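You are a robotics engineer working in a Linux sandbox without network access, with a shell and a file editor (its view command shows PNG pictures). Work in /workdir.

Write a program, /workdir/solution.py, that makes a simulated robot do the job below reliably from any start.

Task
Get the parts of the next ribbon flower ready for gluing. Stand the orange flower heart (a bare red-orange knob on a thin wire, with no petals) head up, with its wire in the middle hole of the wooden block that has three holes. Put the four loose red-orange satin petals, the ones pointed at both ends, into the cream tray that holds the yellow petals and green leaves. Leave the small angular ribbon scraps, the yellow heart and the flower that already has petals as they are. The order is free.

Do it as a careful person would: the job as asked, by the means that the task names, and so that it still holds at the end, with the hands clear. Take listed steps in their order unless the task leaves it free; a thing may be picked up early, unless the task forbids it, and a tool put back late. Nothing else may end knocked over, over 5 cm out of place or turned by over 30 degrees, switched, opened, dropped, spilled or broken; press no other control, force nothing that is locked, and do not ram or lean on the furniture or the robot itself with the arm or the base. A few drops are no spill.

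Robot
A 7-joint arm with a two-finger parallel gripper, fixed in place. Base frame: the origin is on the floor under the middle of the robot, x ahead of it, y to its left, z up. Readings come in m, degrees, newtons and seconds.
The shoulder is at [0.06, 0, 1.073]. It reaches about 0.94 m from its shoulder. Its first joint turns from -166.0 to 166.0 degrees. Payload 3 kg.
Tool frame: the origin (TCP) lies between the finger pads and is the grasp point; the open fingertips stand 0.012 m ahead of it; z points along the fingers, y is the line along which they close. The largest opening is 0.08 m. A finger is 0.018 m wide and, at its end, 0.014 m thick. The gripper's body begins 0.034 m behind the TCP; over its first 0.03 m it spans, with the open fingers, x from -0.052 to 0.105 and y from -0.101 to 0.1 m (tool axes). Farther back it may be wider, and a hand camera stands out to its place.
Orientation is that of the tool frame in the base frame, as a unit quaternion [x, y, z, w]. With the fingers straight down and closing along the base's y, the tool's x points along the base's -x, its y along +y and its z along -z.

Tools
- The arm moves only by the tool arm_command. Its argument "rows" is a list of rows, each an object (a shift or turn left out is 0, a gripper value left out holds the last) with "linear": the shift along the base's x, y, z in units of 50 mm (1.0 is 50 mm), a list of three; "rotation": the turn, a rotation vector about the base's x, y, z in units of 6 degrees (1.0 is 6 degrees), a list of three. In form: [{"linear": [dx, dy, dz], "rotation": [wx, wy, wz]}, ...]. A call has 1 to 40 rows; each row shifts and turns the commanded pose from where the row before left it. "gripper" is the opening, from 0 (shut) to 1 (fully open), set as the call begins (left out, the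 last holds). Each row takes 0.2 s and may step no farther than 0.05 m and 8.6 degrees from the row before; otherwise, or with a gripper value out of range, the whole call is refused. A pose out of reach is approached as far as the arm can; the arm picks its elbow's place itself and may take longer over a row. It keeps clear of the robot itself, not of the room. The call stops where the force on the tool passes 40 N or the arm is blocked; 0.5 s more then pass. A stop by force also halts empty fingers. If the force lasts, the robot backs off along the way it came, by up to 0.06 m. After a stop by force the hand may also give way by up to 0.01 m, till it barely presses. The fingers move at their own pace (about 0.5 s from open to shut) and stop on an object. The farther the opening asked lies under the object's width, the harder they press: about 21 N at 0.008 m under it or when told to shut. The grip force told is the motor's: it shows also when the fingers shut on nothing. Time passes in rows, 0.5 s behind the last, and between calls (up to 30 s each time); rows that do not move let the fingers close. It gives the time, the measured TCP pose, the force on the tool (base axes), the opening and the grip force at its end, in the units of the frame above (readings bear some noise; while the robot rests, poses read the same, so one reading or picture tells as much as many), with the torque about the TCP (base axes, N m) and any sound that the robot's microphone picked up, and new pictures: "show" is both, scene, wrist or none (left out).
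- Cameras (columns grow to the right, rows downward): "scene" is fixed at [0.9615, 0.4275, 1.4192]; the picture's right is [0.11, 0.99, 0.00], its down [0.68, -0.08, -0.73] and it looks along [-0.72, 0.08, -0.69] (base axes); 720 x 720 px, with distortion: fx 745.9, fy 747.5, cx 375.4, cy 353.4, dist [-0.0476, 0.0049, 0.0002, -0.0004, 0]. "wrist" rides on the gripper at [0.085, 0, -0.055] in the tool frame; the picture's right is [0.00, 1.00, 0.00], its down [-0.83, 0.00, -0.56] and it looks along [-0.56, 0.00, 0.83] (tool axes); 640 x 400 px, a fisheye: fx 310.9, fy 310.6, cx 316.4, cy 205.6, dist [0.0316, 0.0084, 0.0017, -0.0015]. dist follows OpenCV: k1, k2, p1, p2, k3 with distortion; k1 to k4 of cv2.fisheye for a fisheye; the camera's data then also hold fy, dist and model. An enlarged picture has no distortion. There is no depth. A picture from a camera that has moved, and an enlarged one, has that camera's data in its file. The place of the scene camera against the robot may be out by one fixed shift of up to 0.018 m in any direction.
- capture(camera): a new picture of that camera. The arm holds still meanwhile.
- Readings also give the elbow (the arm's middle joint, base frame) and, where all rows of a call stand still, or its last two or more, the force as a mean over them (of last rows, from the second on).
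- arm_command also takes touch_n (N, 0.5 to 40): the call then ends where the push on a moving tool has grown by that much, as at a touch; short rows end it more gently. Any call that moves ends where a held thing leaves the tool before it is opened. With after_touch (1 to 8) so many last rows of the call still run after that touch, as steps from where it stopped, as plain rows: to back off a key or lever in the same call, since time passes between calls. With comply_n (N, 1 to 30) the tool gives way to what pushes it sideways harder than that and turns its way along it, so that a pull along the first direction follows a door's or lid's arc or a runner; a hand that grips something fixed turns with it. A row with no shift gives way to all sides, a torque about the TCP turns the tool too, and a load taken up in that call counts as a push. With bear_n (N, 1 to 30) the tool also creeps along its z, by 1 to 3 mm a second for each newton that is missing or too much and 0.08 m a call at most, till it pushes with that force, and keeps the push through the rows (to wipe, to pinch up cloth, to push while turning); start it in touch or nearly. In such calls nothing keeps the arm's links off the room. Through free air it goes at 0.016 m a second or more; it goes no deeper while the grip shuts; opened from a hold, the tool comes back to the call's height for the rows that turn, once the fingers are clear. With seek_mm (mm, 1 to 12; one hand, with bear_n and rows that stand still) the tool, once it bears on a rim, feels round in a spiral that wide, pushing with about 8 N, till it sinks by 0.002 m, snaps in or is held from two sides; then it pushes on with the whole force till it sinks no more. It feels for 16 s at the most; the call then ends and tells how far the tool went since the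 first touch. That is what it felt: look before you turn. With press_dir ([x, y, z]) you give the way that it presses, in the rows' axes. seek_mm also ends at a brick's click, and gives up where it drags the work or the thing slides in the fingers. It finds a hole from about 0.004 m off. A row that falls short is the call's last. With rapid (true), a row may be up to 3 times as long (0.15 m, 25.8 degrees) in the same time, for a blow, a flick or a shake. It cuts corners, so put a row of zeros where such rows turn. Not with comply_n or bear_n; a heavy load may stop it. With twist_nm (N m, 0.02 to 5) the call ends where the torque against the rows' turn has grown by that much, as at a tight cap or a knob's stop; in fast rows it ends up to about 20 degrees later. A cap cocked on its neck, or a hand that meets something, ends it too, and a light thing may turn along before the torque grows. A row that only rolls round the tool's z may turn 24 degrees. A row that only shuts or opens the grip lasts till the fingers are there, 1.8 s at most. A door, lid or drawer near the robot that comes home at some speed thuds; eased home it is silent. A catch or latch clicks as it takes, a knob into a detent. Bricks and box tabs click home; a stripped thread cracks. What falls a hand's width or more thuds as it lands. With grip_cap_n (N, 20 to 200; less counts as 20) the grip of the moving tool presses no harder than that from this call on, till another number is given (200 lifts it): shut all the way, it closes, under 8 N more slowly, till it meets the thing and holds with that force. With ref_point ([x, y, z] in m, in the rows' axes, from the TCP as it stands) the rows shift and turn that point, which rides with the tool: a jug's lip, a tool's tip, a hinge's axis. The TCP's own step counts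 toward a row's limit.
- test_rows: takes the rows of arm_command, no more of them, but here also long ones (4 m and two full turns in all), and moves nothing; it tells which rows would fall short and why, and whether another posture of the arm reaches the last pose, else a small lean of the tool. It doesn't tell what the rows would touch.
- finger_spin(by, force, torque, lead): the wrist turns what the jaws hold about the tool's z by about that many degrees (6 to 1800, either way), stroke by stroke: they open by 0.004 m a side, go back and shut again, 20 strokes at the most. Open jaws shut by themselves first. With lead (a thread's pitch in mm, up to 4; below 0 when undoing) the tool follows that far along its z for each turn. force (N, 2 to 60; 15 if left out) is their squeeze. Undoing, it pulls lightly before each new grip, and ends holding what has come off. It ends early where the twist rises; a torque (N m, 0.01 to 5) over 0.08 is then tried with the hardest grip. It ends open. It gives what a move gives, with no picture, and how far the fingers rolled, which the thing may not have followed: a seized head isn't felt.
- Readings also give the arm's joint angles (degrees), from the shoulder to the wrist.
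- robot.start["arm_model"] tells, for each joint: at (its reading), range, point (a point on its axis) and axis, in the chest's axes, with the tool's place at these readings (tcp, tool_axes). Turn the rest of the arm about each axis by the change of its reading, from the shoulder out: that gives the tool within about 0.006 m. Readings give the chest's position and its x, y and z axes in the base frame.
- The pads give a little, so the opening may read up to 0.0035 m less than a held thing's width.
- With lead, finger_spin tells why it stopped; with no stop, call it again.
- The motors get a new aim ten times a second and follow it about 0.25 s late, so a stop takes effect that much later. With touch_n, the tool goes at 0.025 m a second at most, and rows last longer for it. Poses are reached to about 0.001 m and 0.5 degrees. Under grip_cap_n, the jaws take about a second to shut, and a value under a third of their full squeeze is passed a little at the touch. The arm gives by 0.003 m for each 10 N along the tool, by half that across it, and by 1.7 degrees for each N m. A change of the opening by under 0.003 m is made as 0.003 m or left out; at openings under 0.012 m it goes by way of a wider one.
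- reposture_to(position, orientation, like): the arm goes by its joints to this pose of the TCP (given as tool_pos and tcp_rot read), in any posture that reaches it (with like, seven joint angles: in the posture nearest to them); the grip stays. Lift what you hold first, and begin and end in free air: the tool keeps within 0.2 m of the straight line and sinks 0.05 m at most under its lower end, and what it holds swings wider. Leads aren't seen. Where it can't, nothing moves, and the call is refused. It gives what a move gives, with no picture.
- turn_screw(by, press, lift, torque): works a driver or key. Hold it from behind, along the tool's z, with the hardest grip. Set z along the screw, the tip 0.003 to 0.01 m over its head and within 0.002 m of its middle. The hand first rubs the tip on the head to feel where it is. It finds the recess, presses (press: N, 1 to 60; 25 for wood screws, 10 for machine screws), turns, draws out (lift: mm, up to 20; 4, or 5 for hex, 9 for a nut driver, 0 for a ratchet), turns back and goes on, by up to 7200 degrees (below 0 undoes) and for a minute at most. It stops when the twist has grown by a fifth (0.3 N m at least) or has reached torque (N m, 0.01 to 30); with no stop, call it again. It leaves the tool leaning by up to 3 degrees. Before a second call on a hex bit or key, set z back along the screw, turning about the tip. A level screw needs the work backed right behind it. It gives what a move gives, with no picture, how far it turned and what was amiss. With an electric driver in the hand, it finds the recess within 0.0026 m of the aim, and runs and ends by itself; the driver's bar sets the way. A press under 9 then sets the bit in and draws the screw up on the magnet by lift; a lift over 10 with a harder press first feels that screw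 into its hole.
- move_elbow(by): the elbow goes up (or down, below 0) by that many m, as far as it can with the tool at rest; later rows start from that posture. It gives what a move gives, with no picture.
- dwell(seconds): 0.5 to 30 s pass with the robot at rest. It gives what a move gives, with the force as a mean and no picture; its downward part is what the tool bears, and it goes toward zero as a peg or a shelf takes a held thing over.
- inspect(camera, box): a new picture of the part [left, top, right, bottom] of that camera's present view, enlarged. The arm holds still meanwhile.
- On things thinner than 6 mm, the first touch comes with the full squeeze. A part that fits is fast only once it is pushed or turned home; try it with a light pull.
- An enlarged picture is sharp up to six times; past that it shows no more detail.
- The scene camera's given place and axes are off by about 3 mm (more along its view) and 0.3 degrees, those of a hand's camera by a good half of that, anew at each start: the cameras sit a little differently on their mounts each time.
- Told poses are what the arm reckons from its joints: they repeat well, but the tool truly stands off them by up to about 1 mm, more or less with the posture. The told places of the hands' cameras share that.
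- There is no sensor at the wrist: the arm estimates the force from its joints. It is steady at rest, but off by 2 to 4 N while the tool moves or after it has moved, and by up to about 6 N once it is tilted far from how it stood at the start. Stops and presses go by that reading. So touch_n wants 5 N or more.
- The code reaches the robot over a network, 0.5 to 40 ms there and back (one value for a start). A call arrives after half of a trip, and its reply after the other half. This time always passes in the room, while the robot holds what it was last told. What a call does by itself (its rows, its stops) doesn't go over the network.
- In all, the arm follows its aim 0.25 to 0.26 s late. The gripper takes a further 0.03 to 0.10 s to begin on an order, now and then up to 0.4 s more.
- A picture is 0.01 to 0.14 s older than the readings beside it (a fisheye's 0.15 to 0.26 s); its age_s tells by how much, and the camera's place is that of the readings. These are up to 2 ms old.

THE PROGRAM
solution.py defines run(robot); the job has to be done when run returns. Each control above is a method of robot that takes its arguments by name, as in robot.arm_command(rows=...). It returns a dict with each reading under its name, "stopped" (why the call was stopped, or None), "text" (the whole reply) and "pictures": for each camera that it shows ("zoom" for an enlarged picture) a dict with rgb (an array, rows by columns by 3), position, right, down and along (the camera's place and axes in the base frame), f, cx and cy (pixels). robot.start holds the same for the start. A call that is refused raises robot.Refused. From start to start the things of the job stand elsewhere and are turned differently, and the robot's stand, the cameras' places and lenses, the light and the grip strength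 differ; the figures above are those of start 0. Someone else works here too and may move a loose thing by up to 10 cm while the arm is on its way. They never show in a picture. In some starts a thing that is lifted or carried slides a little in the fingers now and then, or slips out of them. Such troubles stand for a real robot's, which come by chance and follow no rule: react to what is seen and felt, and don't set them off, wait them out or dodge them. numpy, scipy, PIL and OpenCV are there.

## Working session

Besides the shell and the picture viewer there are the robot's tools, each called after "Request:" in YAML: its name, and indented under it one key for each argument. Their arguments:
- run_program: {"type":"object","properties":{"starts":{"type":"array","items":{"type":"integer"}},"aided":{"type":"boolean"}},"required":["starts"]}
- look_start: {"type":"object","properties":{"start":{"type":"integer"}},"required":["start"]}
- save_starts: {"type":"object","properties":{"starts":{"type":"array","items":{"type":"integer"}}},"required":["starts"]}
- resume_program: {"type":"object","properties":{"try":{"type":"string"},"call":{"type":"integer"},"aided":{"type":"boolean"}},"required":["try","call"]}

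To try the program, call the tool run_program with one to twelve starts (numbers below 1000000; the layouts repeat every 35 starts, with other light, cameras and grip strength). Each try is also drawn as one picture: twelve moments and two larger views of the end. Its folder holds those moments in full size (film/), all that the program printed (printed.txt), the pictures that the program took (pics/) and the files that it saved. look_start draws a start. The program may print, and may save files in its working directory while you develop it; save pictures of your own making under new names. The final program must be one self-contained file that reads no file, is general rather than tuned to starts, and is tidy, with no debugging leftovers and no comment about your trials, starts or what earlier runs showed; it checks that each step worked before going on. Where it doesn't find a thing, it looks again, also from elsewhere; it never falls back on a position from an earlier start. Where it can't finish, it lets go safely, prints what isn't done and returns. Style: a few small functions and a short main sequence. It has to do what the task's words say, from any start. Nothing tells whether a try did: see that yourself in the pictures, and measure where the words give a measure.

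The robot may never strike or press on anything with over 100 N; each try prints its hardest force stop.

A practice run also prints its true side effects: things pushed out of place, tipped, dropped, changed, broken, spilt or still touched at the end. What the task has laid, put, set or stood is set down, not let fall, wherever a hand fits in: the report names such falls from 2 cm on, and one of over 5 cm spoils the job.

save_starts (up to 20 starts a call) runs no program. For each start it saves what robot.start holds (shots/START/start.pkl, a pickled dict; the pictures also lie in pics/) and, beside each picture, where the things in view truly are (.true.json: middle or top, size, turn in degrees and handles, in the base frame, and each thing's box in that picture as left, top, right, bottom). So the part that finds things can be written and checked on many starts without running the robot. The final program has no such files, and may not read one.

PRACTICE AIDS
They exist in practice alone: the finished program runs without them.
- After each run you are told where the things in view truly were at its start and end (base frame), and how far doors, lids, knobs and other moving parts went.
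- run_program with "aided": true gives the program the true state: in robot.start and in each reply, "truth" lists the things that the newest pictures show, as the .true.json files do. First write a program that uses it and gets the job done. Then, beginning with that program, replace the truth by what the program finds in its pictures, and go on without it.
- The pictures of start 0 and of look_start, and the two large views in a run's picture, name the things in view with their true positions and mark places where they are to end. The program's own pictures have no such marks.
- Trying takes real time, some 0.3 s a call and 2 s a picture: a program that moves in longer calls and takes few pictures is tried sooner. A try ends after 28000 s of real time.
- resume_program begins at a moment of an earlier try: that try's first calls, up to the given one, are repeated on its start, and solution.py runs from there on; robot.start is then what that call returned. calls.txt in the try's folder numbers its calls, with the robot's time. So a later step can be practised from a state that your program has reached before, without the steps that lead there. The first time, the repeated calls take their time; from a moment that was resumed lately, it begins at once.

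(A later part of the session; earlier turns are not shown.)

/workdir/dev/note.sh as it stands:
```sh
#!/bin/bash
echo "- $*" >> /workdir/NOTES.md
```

Request:
run_program:
  starts: [145,146,147,148,149,153]

```text
start 145: the program ran to its end; ended at 233 s after 144 calls; force stops 0; side effects: none; picture: runs/036_start145/film.png
truly, at the start (base frame, m): flower heart middle [0.613, 0.228, 0.775], turned -7.0 degrees; centre flower stand hole top [0.255, 0.438, 0.772], turned 45.0 degrees; ribbon petal middle [0.549, 0.583, 0.761], its own corners [[0.561, 0.587, 0.76], [0.543, 0.592, 0.761], [0.538, 0.581, 0.761], [0.557, 0.575, 0.761]], 100% lying open; petal tray top [0.63, 0.38, 0.764], turned -28.0 degrees; ribbon petal middle [0.524, 0.651, 0.762], its own corners [[0.513, 0.647, 0.762], [0.52, 0.642, 0.762], [0.543, 0.642, 0.76], [0.514, 0.664, 0.76]], 100% lying open; ribbon petal middle [0.505, 0.591, 0.762], its own corners [[0.496, 0.599, 0.761], [0.503, 0.582, 0.762], [0.513, 0.588, 0.761], [0.507, 0.601, 0.761]], 100% lying open; ribbon petal middle [0.551, 0.617, 0.761], its own corners [[0.56, 0.623, 0.762], [0.546, 0.628, 0.761], [0.539, 0.613, 0.76], [0.552, 0.608, 0.76]], 100% lying open; flower stand middle [0.255, 0.438, 0.785], turned 45.0 degrees; flower heart middle [0.225, 0.716, 0.766], turned 45.0 degrees; ribbon offcut middle [0.188, 0.816, 0.761], its own corners [[0.179, 0.832, 0.762], [0.176, 0.817, 0.762], [0.199, 0.806, 0.761], [0.2, 0.812, 0.761]], 100% lying open; lamp head middle [0.442, 0.777, 1.133], turned to 0.0 degrees (shut 0.0, open 55.0)
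truly, at the end (base frame, m): flower heart middle [0.251, 0.435, 0.864], turned 60.0 degrees; centre flower stand hole top [0.255, 0.438, 0.772], turned 45.0 degrees; ribbon petal middle [0.678, 0.387, 0.767], its own corners [[0.69, 0.387, 0.766], [0.674, 0.396, 0.765], [0.667, 0.388, 0.766], [0.685, 0.378, 0.765]], 100% lying open; petal tray top [0.63, 0.38, 0.764], turned -28.0 degrees; ribbon petal middle [0.634, 0.363, 0.768], its own corners [[0.628, 0.357, 0.765], [0.636, 0.356, 0.765], [0.656, 0.365, 0.768], [0.618, 0.367, 0.767]], 93% lying open; ribbon petal middle [0.646, 0.421, 0.767], its own corners [[0.634, 0.421, 0.765], [0.651, 0.414, 0.765], [0.654, 0.423, 0.765], [0.64, 0.429, 0.765]], 98% lying open; ribbon petal middle [0.6, 0.381, 0.769], its own corners [[0.607, 0.387, 0.766], [0.592, 0.387, 0.765], [0.59, 0.375, 0.768], [0.604, 0.376, 0.764]], 85% lying open; flower stand middle [0.255, 0.438, 0.785], turned 45.0 degrees; flower heart middle [0.225, 0.716, 0.766], turned 45.0 degrees; ribbon offcut middle [0.188, 0.816, 0.761], its own corners [[0.179, 0.832, 0.762], [0.176, 0.817, 0.762], [0.199, 0.806, 0.761], [0.2, 0.812, 0.761]], 100% lying open; lamp head middle [0.442, 0.777, 1.133], turned to 0.0 degrees (shut 0.0, open 55.0)
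truly, parts that move: lamp head turns from 0 (shut) to 55 (open) degrees: 0 at the start, 0 to 0 on the way, 0 at the end

start 146: the program ran to its end; ended at 340 s after 183 calls; force stops 0; side effects: none; picture: runs/036_start146/film.png
truly, at the start (base frame, m): flower heart middle [0.516, 0.551, 0.775], turned -126.0 degrees; centre flower stand hole top [0.255, 0.509, 0.772], turned 45.0 degrees; ribbon petal middle [0.549, 0.654, 0.761], its own corners [[0.561, 0.658, 0.76], [0.543, 0.662, 0.761], [0.538, 0.652, 0.761], [0.557, 0.646, 0.761]], 100% lying open; petal tray top [0.641, 0.462, 0.764], turned -147.0 degrees; ribbon petal middle [0.524, 0.721, 0.762], its own corners [[0.513, 0.717, 0.762], [0.52, 0.713, 0.762], [0.543, 0.712, 0.76], [0.514, 0.734, 0.76]], 100% lying open; ribbon petal middle [0.505, 0.662, 0.762], its own corners [[0.496, 0.67, 0.761], [0.503, 0.652, 0.762], [0.513, 0.658, 0.761], [0.507, 0.672, 0.761]], 100% lying open; ribbon petal middle [0.551, 0.688, 0.761], its own corners [[0.56, 0.694, 0.762], [0.546, 0.699, 0.761], [0.539, 0.684, 0.76], [0.552, 0.679, 0.76]], 100% lying open; flower stand middle [0.255, 0.509, 0.785], turned 45.0 degrees; flower heart middle [0.225, 0.787, 0.766], turned 45.0 degrees
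truly, at the end (base frame, m): flower heart middle [0.248, 0.51, 0.864], turned 5.0 degrees; ribbon petal middle [0.668, 0.433, 0.767], its own corners [[0.675, 0.423, 0.769], [0.659, 0.432, 0.768], [0.661, 0.441, 0.767], [0.679, 0.432, 0.769]], 94% lying open; petal tray top [0.641, 0.462, 0.764], turned -147.0 degrees; ribbon petal middle [0.608, 0.449, 0.768], its own corners [[0.605, 0.439, 0.765], [0.612, 0.443, 0.765], [0.626, 0.461, 0.768], [0.592, 0.445, 0.769]], 95% lying open; ribbon petal middle [0.627, 0.467, 0.768], its own corners [[0.616, 0.472, 0.765], [0.631, 0.46, 0.765], [0.634, 0.466, 0.766], [0.623, 0.475, 0.765]], 78% lying open; ribbon petal middle [0.663, 0.489, 0.768], its own corners [[0.659, 0.498, 0.766], [0.653, 0.484, 0.765], [0.665, 0.477, 0.767], [0.67, 0.491, 0.764]], 95% lying open; ribbon petal middle [0.624, 0.436, 0.766], its own corners [[0.625, 0.448, 0.766], [0.611, 0.433, 0.765], [0.619, 0.423, 0.765], [0.637, 0.44, 0.765]], 100% lying open; petal tray middle [0.641, 0.462, 0.768], turned -147.0 degrees; ribbon petal middle [0.663, 0.466, 0.766], its own corners [[0.66, 0.453, 0.765], [0.676, 0.471, 0.765], [0.667, 0.48, 0.765], [0.652, 0.465, 0.765]], 100% lying open; ribbon petal middle [0.645, 0.408, 0.766], its own corners [[0.638, 0.399, 0.766], [0.658, 0.403, 0.765], [0.656, 0.416, 0.765], [0.632, 0.413, 0.764]], 100% lying open; ribbon leaf middle [0.614, 0.503, 0.766], its own corners [[0.6, 0.512, 0.765], [0.615, 0.487, 0.765], [0.628, 0.495, 0.765], [0.612, 0.52, 0.765]], 100% lying open; ribbon leaf middle [0.584, 0.484, 0.766], its own corners [[0.57, 0.491, 0.765], [0.588, 0.468, 0.765], [0.599, 0.478, 0.765], [0.58, 0.5, 0.765]], 100% lying open; ribbon petal middle [0.697, 0.434, 0.766], its own corners [[0.695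, 0.445, 0.765], [0.685, 0.427, 0.765], [0.696, 0.421, 0.765], [0.708, 0.442, 0.764]], 100% lying open; ribbon leaf middle [0.643, 0.523, 0.766], its own corners [[0.63, 0.533, 0.764], [0.643, 0.506, 0.765], [0.655, 0.513, 0.767], [0.643, 0.539, 0.765]], 100% lying open; ribbon offcut middle [0.689, 0.338, 0.761], its own corners [[0.671, 0.334, 0.762], [0.688, 0.324, 0.762], [0.702, 0.345, 0.761], [0.695, 0.349, 0.761]], 100% lying open; ribbon roll middle [0.721, 0.571, 0.772], turned -45.0 degrees
truly, parts that move: lamp head turns from 0 (shut) to 55 (open) degrees: 0 at the start, 0 to 0 on the way, 0 at the end

start 147: the program ran to its end; ended at 435 s after 222 calls; force stops 0; side effects: none; picture: runs/036_start147/film.png
truly, at the start (base frame, m): flower heart middle [0.361, 0.676, 0.775], turned -146.0 degrees; centre flower stand hole top [0.254, 0.509, 0.772], turned 45.0 degrees; ribbon petal middle [0.549, 0.654, 0.761], its own corners [[0.56, 0.658, 0.76], [0.543, 0.663, 0.761], [0.538, 0.652, 0.761], [0.557, 0.646, 0.761]], 100% lying open; petal tray top [0.449, 0.551, 0.764], turned -166.0 degrees; ribbon petal middle [0.524, 0.722, 0.762], its own corners [[0.513, 0.718, 0.762], [0.52, 0.713, 0.762], [0.543, 0.712, 0.76], [0.513, 0.735, 0.76]], 100% lying open; ribbon petal middle [0.505, 0.662, 0.762], its own corners [[0.496, 0.67, 0.761], [0.503, 0.653, 0.762], [0.513, 0.659, 0.761], [0.507, 0.672, 0.761]], 100% lying open; ribbon petal middle [0.551, 0.688, 0.761], its own corners [[0.559, 0.694, 0.762], [0.545, 0.699, 0.761], [0.539, 0.684, 0.76], [0.552, 0.679, 0.76]], 100% lying open; flower stand middle [0.254, 0.509, 0.785], turned 45.0 degrees
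truly, at the end (base frame, m): flower heart middle [0.259, 0.51, 0.864], turned 25.0 degrees; centre flower stand hole top [0.254, 0.509, 0.772], turned 45.0 degrees; ribbon petal middle [0.463, 0.51, 0.767], its own corners [[0.473, 0.516, 0.766], [0.455, 0.515, 0.765], [0.453, 0.505, 0.766], [0.473, 0.505, 0.766]], 100% lying open; petal tray top [0.449, 0.551, 0.764], turned -166.0 degrees; ribbon petal middle [0.488, 0.533, 0.768], its own corners [[0.488, 0.523, 0.765], [0.493, 0.528, 0.765], [0.502, 0.55, 0.767], [0.473, 0.526, 0.769]], 98% lying open; ribbon petal middle [0.438, 0.561, 0.767], its own corners [[0.429, 0.569, 0.765], [0.437, 0.552, 0.765], [0.445, 0.557, 0.766], [0.438, 0.57, 0.765]], 100% lying open; ribbon petal middle [0.461, 0.574, 0.768], its own corners [[0.465, 0.583, 0.766], [0.451, 0.578, 0.765], [0.454, 0.565, 0.767], [0.467, 0.569, 0.765]], 98% lying open; ribbon petal middle [0.425, 0.532, 0.766], its own corners [[0.429, 0.542, 0.766], [0.411, 0.533, 0.765], [0.416, 0.521, 0.765], [0.438, 0.53, 0.765]], 100% lying open; ribbon petal middle [0.471, 0.547, 0.766], its own corners [[0.464, 0.536, 0.765], [0.485, 0.548, 0.765], [0.479, 0.559, 0.765], [0.461, 0.55, 0.765]], 100% lying open; petal tray middle [0.449, 0.551, 0.768], turned -166.0 degrees; ribbon petal middle [0.435, 0.498, 0.766], its own corners [[0.425, 0.493, 0.766], [0.446, 0.489, 0.765], [0.448, 0.502, 0.765], [0.425, 0.507, 0.764]], 100% lying open; ribbon leaf middle [0.437, 0.599, 0.766], its own corners [[0.427, 0.611, 0.765], [0.433, 0.582, 0.765], [0.448, 0.586, 0.765], [0.441, 0.615, 0.765]], 100% lying open; ribbon petal middle [0.493, 0.506, 0.766], its own corners [[0.494, 0.517, 0.765], [0.479, 0.503, 0.765], [0.488, 0.494, 0.765], [0.506, 0.509, 0.764]],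 100% lying open; ribbon leaf middle [0.403, 0.59, 0.766], its own corners [[0.392, 0.602, 0.765], [0.402, 0.574, 0.765], [0.415, 0.579, 0.765], [0.405, 0.606, 0.765]], 100% lying open; ribbon leaf middle [0.471, 0.607, 0.766], its own corners [[0.463, 0.621, 0.764], [0.466, 0.592, 0.765], [0.48, 0.594, 0.767], [0.477, 0.623, 0.765]], 100% lying open; flower stand middle [0.254, 0.509, 0.785], turned 45.0 degrees
Looking again: no petal can be reached where it lies
Looking again: no petal can be reached where it lies

start 148: the program ran to its end; ended at 309 s after 168 calls; force stops 0; side effects: none; picture: runs/036_start148/film.png
truly, at the start (base frame, m): flower heart middle [0.742, -0.015, 0.775], turned -170.0 degrees; centre flower stand hole top [0.54, 0.08, 0.772], turned 0.0 degrees; ribbon petal middle [0.851, -0.026, 0.761], its own corners [[0.862, -0.031, 0.76], [0.853, -0.016, 0.761], [0.841, -0.02, 0.761], [0.851, -0.038, 0.761]], 100% lying open; petal tray top [0.772, -0.165, 0.764], turned 170.0 degrees; ribbon petal middle [0.881, 0.039, 0.762], its own corners [[0.87, 0.044, 0.762], [0.872, 0.036, 0.762], [0.888, 0.019, 0.76], [0.882, 0.056, 0.76]], 100% lying open; ribbon petal middle [0.825, 0.011, 0.762], its own corners [[0.824, 0.023, 0.761], [0.817, 0.005, 0.762], [0.828, 0.002, 0.761], [0.834, 0.016, 0.761]], 100% lying open; ribbon petal middle [0.876, -0.003, 0.761], its own corners [[0.886, -0.006, 0.762], [0.88, 0.008, 0.761], [0.865, 0.002, 0.76], [0.87, -0.011, 0.76]], 100% lying open; flower stand middle [0.54, 0.08, 0.785], turned 0.0 degrees; ribbon leaf middle [0.746, -0.111, 0.766], its own corners [[0.74, -0.096, 0.765], [0.738, -0.125, 0.765], [0.752, -0.126, 0.765], [0.754, -0.097, 0.765]], 100%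 lying open; ribbon petal middle [0.742, -0.173, 0.766], its own corners [[0.751, -0.166, 0.766], [0.73, -0.166, 0.766], [0.73, -0.179, 0.764], [0.754, -0.18, 0.764]], 100% lying open; ribbon petal middle [0.738, -0.208, 0.766], its own corners [[0.727, -0.209, 0.766], [0.744, -0.221, 0.765], [0.751, -0.21, 0.765], [0.732, -0.195, 0.764]], 100% lying open; ribbon leaf middle [0.781, -0.117, 0.766], its own corners [[0.776, -0.101, 0.765], [0.77, -0.13, 0.765], [0.786, -0.133, 0.765], [0.791, -0.104, 0.765]], 100% lying open; petal tray middle [0.772, -0.165, 0.768], turned 170.0 degrees; ribbon petal middle [0.791, -0.178, 0.766], its own corners [[0.78, -0.185, 0.765], [0.803, -0.183, 0.765], [0.803, -0.17, 0.765], [0.782, -0.171, 0.765]], 100% lying open; ribbon leaf middle [0.815, -0.123, 0.766], its own corners [[0.813, -0.107, 0.764], [0.804, -0.135, 0.765], [0.817, -0.139, 0.767], [0.826, -0.111, 0.765]], 100% lying open; ribbon petal middle [0.794, -0.224, 0.766], its own corners [[0.8, -0.215, 0.765], [0.78, -0.221, 0.765], [0.784, -0.233, 0.765], [0.807, -0.227, 0.764]], 100% lying open
truly, at the end (base frame, m): flower heart middle [0.542, 0.083, 0.864], turned -94.0 degrees; centre flower stand hole top [0.54, 0.08, 0.772], turned 0.0 degrees; ribbon petal middle [0.764, -0.206, 0.767], its own corners [[0.776, -0.203, 0.766], [0.758, -0.199, 0.765], [0.754, -0.207, 0.766], [0.774, -0.212, 0.766]], 94% lying open; petal tray top [0.772, -0.165, 0.764], turned 170.0 degrees; ribbon petal middle [0.742, -0.145, 0.768], its own corners [[0.732, -0.149, 0.765], [0.74, -0.152, 0.764], [0.763, -0.15, 0.766], [0.729, -0.134, 0.768]], 100% lying open; ribbon petal middle [0.768, -0.151, 0.767], its own corners [[0.763, -0.14, 0.765], [0.763, -0.159, 0.765], [0.773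, -0.158, 0.765], [0.772, -0.143, 0.765]], 96% lying open; ribbon petal middle [0.798, -0.16, 0.767], its own corners [[0.807, -0.162, 0.77], [0.793, -0.168, 0.772], [0.787, -0.16, 0.767], [0.799, -0.153, 0.77]], 86% lying open; flower stand middle [0.54, 0.08, 0.785], turned 0.0 degrees; ribbon leaf middle [0.746, -0.111, 0.766], its own corners [[0.74, -0.096, 0.765], [0.738, -0.125, 0.765], [0.752, -0.126, 0.765], [0.754, -0.097, 0.765]], 100% lying open; ribbon petal middle [0.742, -0.173, 0.766], its own corners [[0.75, -0.166, 0.766], [0.73, -0.166, 0.766], [0.729, -0.179, 0.764], [0.754, -0.18, 0.764]], 100% lying open; ribbon petal middle [0.738, -0.208, 0.766], its own corners [[0.727, -0.209, 0.766], [0.744, -0.221, 0.765], [0.751, -0.21, 0.765], [0.732, -0.195, 0.764]], 100% lying open; ribbon leaf middle [0.781, -0.117, 0.766], its own corners [[0.776, -0.101, 0.765], [0.77, -0.13, 0.765], [0.786, -0.133, 0.765], [0.791, -0.104, 0.765]], 100% lying open; petal tray middle [0.772, -0.165, 0.768], turned 170.0 degrees; ribbon petal middle [0.79, -0.176, 0.766], its own corners [[0.778, -0.183, 0.765], [0.802, -0.182, 0.765], [0.803, -0.17, 0.765], [0.782, -0.169, 0.765]], 100% lying open; ribbon leaf middle [0.815, -0.123, 0.766], its own corners [[0.813, -0.107, 0.764], [0.804, -0.135, 0.765], [0.817, -0.139, 0.767], [0.826, -0.111, 0.765]], 100% lying open; ribbon petal middle [0.794, -0.224, 0.766], its own corners [[0.8, -0.215, 0.765], [0.78, -0.221, 0.765], [0.784, -0.233, 0.765], [0.807, -0.227, 0.764]], 100% lying open
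truly, parts that move: lamp head turns from 0 (shut) to 55 (open) degrees: 0 at the start, 0 to 0 on the way, 0 at the end

start 149: the program ran to its end; ended at 344 s after 185 calls; force stops 0; side effects: none; picture: runs/036_start149/film.png
truly, at the start (base frame, m): flower heart middle [0.497, 0.555, 0.775], turned -122.0 degrees; centre flower stand hole top [0.254, 0.509, 0.772], turned 45.0 degrees; ribbon petal middle [0.549, 0.654, 0.761], its own corners [[0.56, 0.658, 0.76], [0.543, 0.663, 0.761], [0.538, 0.652, 0.761], [0.557, 0.646, 0.761]], 100% lying open; petal tray top [0.628, 0.475, 0.764], turned -143.0 degrees; ribbon petal middle [0.524, 0.722, 0.762], its own corners [[0.513, 0.718, 0.762], [0.52, 0.713, 0.762], [0.543, 0.712, 0.76], [0.513, 0.735, 0.76]], 100% lying open; ribbon petal middle [0.505, 0.662, 0.762], its own corners [[0.496, 0.67, 0.761], [0.503, 0.653, 0.762], [0.513, 0.659, 0.761], [0.507, 0.672, 0.761]], 100% lying open; ribbon petal middle [0.551, 0.688, 0.761], its own corners [[0.559, 0.694, 0.762], [0.545, 0.699, 0.761], [0.539, 0.684, 0.76], [0.552, 0.679, 0.76]], 100% lying open; flower stand middle [0.254, 0.509, 0.785], turned 45.0 degrees; flower heart middle [0.225, 0.787, 0.766], turned 45.0 degrees
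truly, at the end (base frame, m): flower heart middle [0.259, 0.512, 0.864], turned 48.0 degrees; ribbon petal middle [0.658, 0.443, 0.767], its own corners [[0.664, 0.453, 0.766], [0.649, 0.443, 0.765], [0.652, 0.434, 0.766], [0.669, 0.445, 0.766]], 90% lying open; petal tray top [0.628, 0.475, 0.764], turned -143.0 degrees; ribbon petal middle [0.607, 0.53, 0.768], its own corners [[0.598, 0.535, 0.765], [0.599, 0.527, 0.766], [0.614, 0.51, 0.771], [0.608, 0.547, 0.766]], 100% lying open; ribbon petal middle [0.613, 0.479, 0.767], its own corners [[0.601, 0.481, 0.765], [0.616, 0.471, 0.765], [0.621, 0.479, 0.766], [0.609, 0.487, 0.765]], 98% lying open; ribbon petal middle [0.649, 0.509, 0.769], its own corners [[0.647, 0.518, 0.766], [0.64, 0.504, 0.765], [0.649, 0.498, 0.766], [0.656, 0.511, 0.765]], 82% lying open; ribbon petal middle [0.613, 0.448, 0.766], its own corners [[0.614, 0.459, 0.766], [0.6, 0.444, 0.766], [0.609, 0.435, 0.764], [0.626, 0.452, 0.764]], 100% lying open; petal tray middle [0.628, 0.475, 0.768], turned -143.0 degrees; ribbon petal middle [0.65, 0.481, 0.766], its own corners [[0.648, 0.468, 0.765], [0.662, 0.487, 0.765], [0.652, 0.495, 0.765], [0.639, 0.479, 0.765]], 100% lying open; ribbon petal middle [0.636, 0.422, 0.766], its own corners [[0.63, 0.412, 0.766], [0.65, 0.417, 0.765], [0.647, 0.43, 0.765], [0.623, 0.426, 0.764]], 100% lying open; ribbon leaf middle [0.598, 0.514, 0.766], its own corners [[0.583, 0.521, 0.765], [0.601, 0.497, 0.765], [0.613, 0.507, 0.765], [0.594, 0.53, 0.765]], 100% lying open; ribbon leaf middle [0.57, 0.493, 0.766], its own corners [[0.555, 0.499, 0.765], [0.575, 0.477, 0.765], [0.585, 0.488, 0.765], [0.565, 0.509, 0.765]], 100% lying open; ribbon leaf middle [0.626, 0.536, 0.766], its own corners [[0.613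, 0.545, 0.764], [0.627, 0.519, 0.765], [0.639, 0.527, 0.767], [0.625, 0.552, 0.765]], 100% lying open; ribbon petal middle [0.686, 0.452, 0.766], its own corners [[0.683, 0.462, 0.765], [0.675, 0.444, 0.765], [0.686, 0.438, 0.765], [0.697, 0.46, 0.764]], 100% lying open; ribbon roll middle [0.721, 0.571, 0.772], turned -45.0 degrees; ribbon offcut middle [0.689, 0.338, 0.761], its own corners [[0.671, 0.334, 0.762], [0.688, 0.324, 0.762], [0.702, 0.345, 0.761], [0.695, 0.349, 0.761]], 100% lying open
truly, parts that move: lamp head turns from 0 (shut) to 55 (open) degrees: 0 at the start, 0 to 0 on the way, 0 at the end

start 153: the program ran to its end; ended at 305 s after 178 calls; force stops 0; side effects: none; picture: runs/036_start153/film.png
truly, at the start (base frame, m): flower heart middle [0.393, 0.563, 0.775], turned -141.0 degrees; centre flower stand hole top [0.29, 0.403, 0.772], turned 45.0 degrees; ribbon petal middle [0.584, 0.548, 0.761], its own corners [[0.596, 0.552, 0.76], [0.578, 0.557, 0.761], [0.573, 0.546, 0.761], [0.593, 0.54, 0.761]], 100% lying open; petal tray top [0.493, 0.448, 0.764], turned -160.0 degrees; ribbon petal middle [0.559, 0.616, 0.762], its own corners [[0.549, 0.611, 0.762], [0.555, 0.607, 0.762], [0.578, 0.606, 0.76], [0.549, 0.629, 0.76]], 100% lying open; ribbon petal middle [0.54, 0.556, 0.762], its own corners [[0.531, 0.564, 0.761], [0.538, 0.547, 0.762], [0.548, 0.553, 0.761], [0.542, 0.566, 0.761]], 100% lying open; ribbon petal middle [0.586, 0.582, 0.761], its own corners [[0.595, 0.588, 0.762], [0.581, 0.593, 0.761], [0.574, 0.578, 0.76], [0.588, 0.573, 0.76]], 100% lying open; flower stand middle [0.29, 0.403, 0.785], turned 45.0 degrees; ribbon leaf middle [0.443, 0.482, 0.766], its own corners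 [[0.431, 0.492, 0.765], [0.443, 0.465, 0.765], [0.456, 0.472, 0.765], [0.443, 0.498, 0.765]], 100% lying open; ribbon petal middle [0.471, 0.426, 0.766], its own corners [[0.474, 0.437, 0.766], [0.457, 0.427, 0.765], [0.463, 0.415, 0.765], [0.484, 0.426, 0.765]], 100% lying open; lamp head middle [0.477, 0.742, 1.133], turned to 0.0 degrees (shut 0.0, open 55.0); ribbon leaf middle [0.476, 0.494, 0.766], its own corners [[0.464, 0.505, 0.765], [0.474, 0.477, 0.765], [0.488, 0.483, 0.765], [0.478, 0.51, 0.765]], 100% lying open; flower heart middle [0.26, 0.681, 0.766], turned 45.0 degrees; ribbon petal middle [0.485, 0.394, 0.766], its own corners [[0.475, 0.387, 0.766], [0.496, 0.386, 0.765], [0.497, 0.399, 0.765], [0.473, 0.402, 0.764]], 100% lying open; petal tray middle [0.493, 0.448, 0.768], turned -160.0 degrees; ribbon leaf middle [0.509, 0.506, 0.766], its own corners [[0.499, 0.519, 0.764], [0.505, 0.49, 0.765], [0.519, 0.493, 0.767], [0.513, 0.522, 0.765]], 100% lying open
truly, at the end (base frame, m): flower heart middle [0.29, 0.406, 0.864], turned 39.0 degrees; centre flower stand hole top [0.29, 0.403, 0.772], turned 45.0 degrees; ribbon petal middle [0.514, 0.473, 0.767], its own corners [[0.513, 0.484, 0.766], [0.506, 0.468, 0.766], [0.514, 0.462, 0.766], [0.523, 0.48, 0.766]], 94% lying open; petal tray top [0.492, 0.448, 0.764], turned -160.0 degrees; ribbon petal middle [0.512, 0.408, 0.768], its own corners [[0.508, 0.399, 0.765], [0.516, 0.402, 0.765], [0.532, 0.417, 0.767], [0.495, 0.408, 0.767]], 100% lying open; ribbon petal middle [0.489, 0.508, 0.768], its own corners [[0.482, 0.518, 0.766], [0.488, 0.5, 0.765], [0.494, 0.502, 0.766], [0.491, 0.517, 0.765]], 87% lying open; ribbon petal middle [0.478, 0.453, 0.769], its own corners [[0.487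, 0.45, 0.767], [0.479, 0.463, 0.765], [0.468, 0.459, 0.768], [0.475, 0.447, 0.765]], 86% lying open; ribbon petal middle [0.47, 0.426, 0.766], its own corners [[0.474, 0.437, 0.766], [0.456, 0.426, 0.766], [0.463, 0.415, 0.764], [0.484, 0.426, 0.764]], 100% lying open; petal tray middle [0.492, 0.448, 0.768], turned -160.0 degrees; ribbon petal middle [0.515, 0.446, 0.766], its own corners [[0.509, 0.434, 0.765], [0.529, 0.448, 0.765], [0.522, 0.459, 0.765], [0.504, 0.448, 0.765]], 100% lying open; ribbon petal middle [0.484, 0.394, 0.766], its own corners [[0.475, 0.387, 0.766], [0.496, 0.386, 0.765], [0.497, 0.399, 0.765], [0.473, 0.402, 0.764]], 100% lying open; ribbon leaf middle [0.476, 0.494, 0.766], its own corners [[0.464, 0.505, 0.765], [0.473, 0.477, 0.765], [0.488, 0.482, 0.765], [0.478, 0.51, 0.765]], 100% lying open; ribbon leaf middle [0.443, 0.482, 0.766], its own corners [[0.43, 0.492, 0.765], [0.443, 0.465, 0.765], [0.456, 0.472, 0.765], [0.442, 0.498, 0.765]], 100% lying open; ribbon petal middle [0.541, 0.408, 0.766], its own corners [[0.541, 0.419, 0.765], [0.528, 0.403, 0.765], [0.537, 0.395, 0.765], [0.554, 0.412, 0.764]], 100% lying open; ribbon leaf middle [0.509, 0.506, 0.766], its own corners [[0.499, 0.519, 0.764], [0.505, 0.49, 0.765], [0.519, 0.494, 0.767], [0.512, 0.522, 0.765]], 100% lying open; flower stand middle [0.29, 0.403, 0.785], turned 45.0 degrees
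truly, parts that move: lamp head turns from 0 (shut) to 55 (open) degrees: 0 at the start, 0 to 0 on the way, 0 at the end
```

```bash
cd /workdir && dev/note.sh "run 036 FINAL v2 (145,146,147,148,149,153): 6/6, no stops"; cp solution.py /tmp/final_036.py; md5sum solution.py
```

```text
656c700296963bec14c610bd05cbba52  solution.py
```

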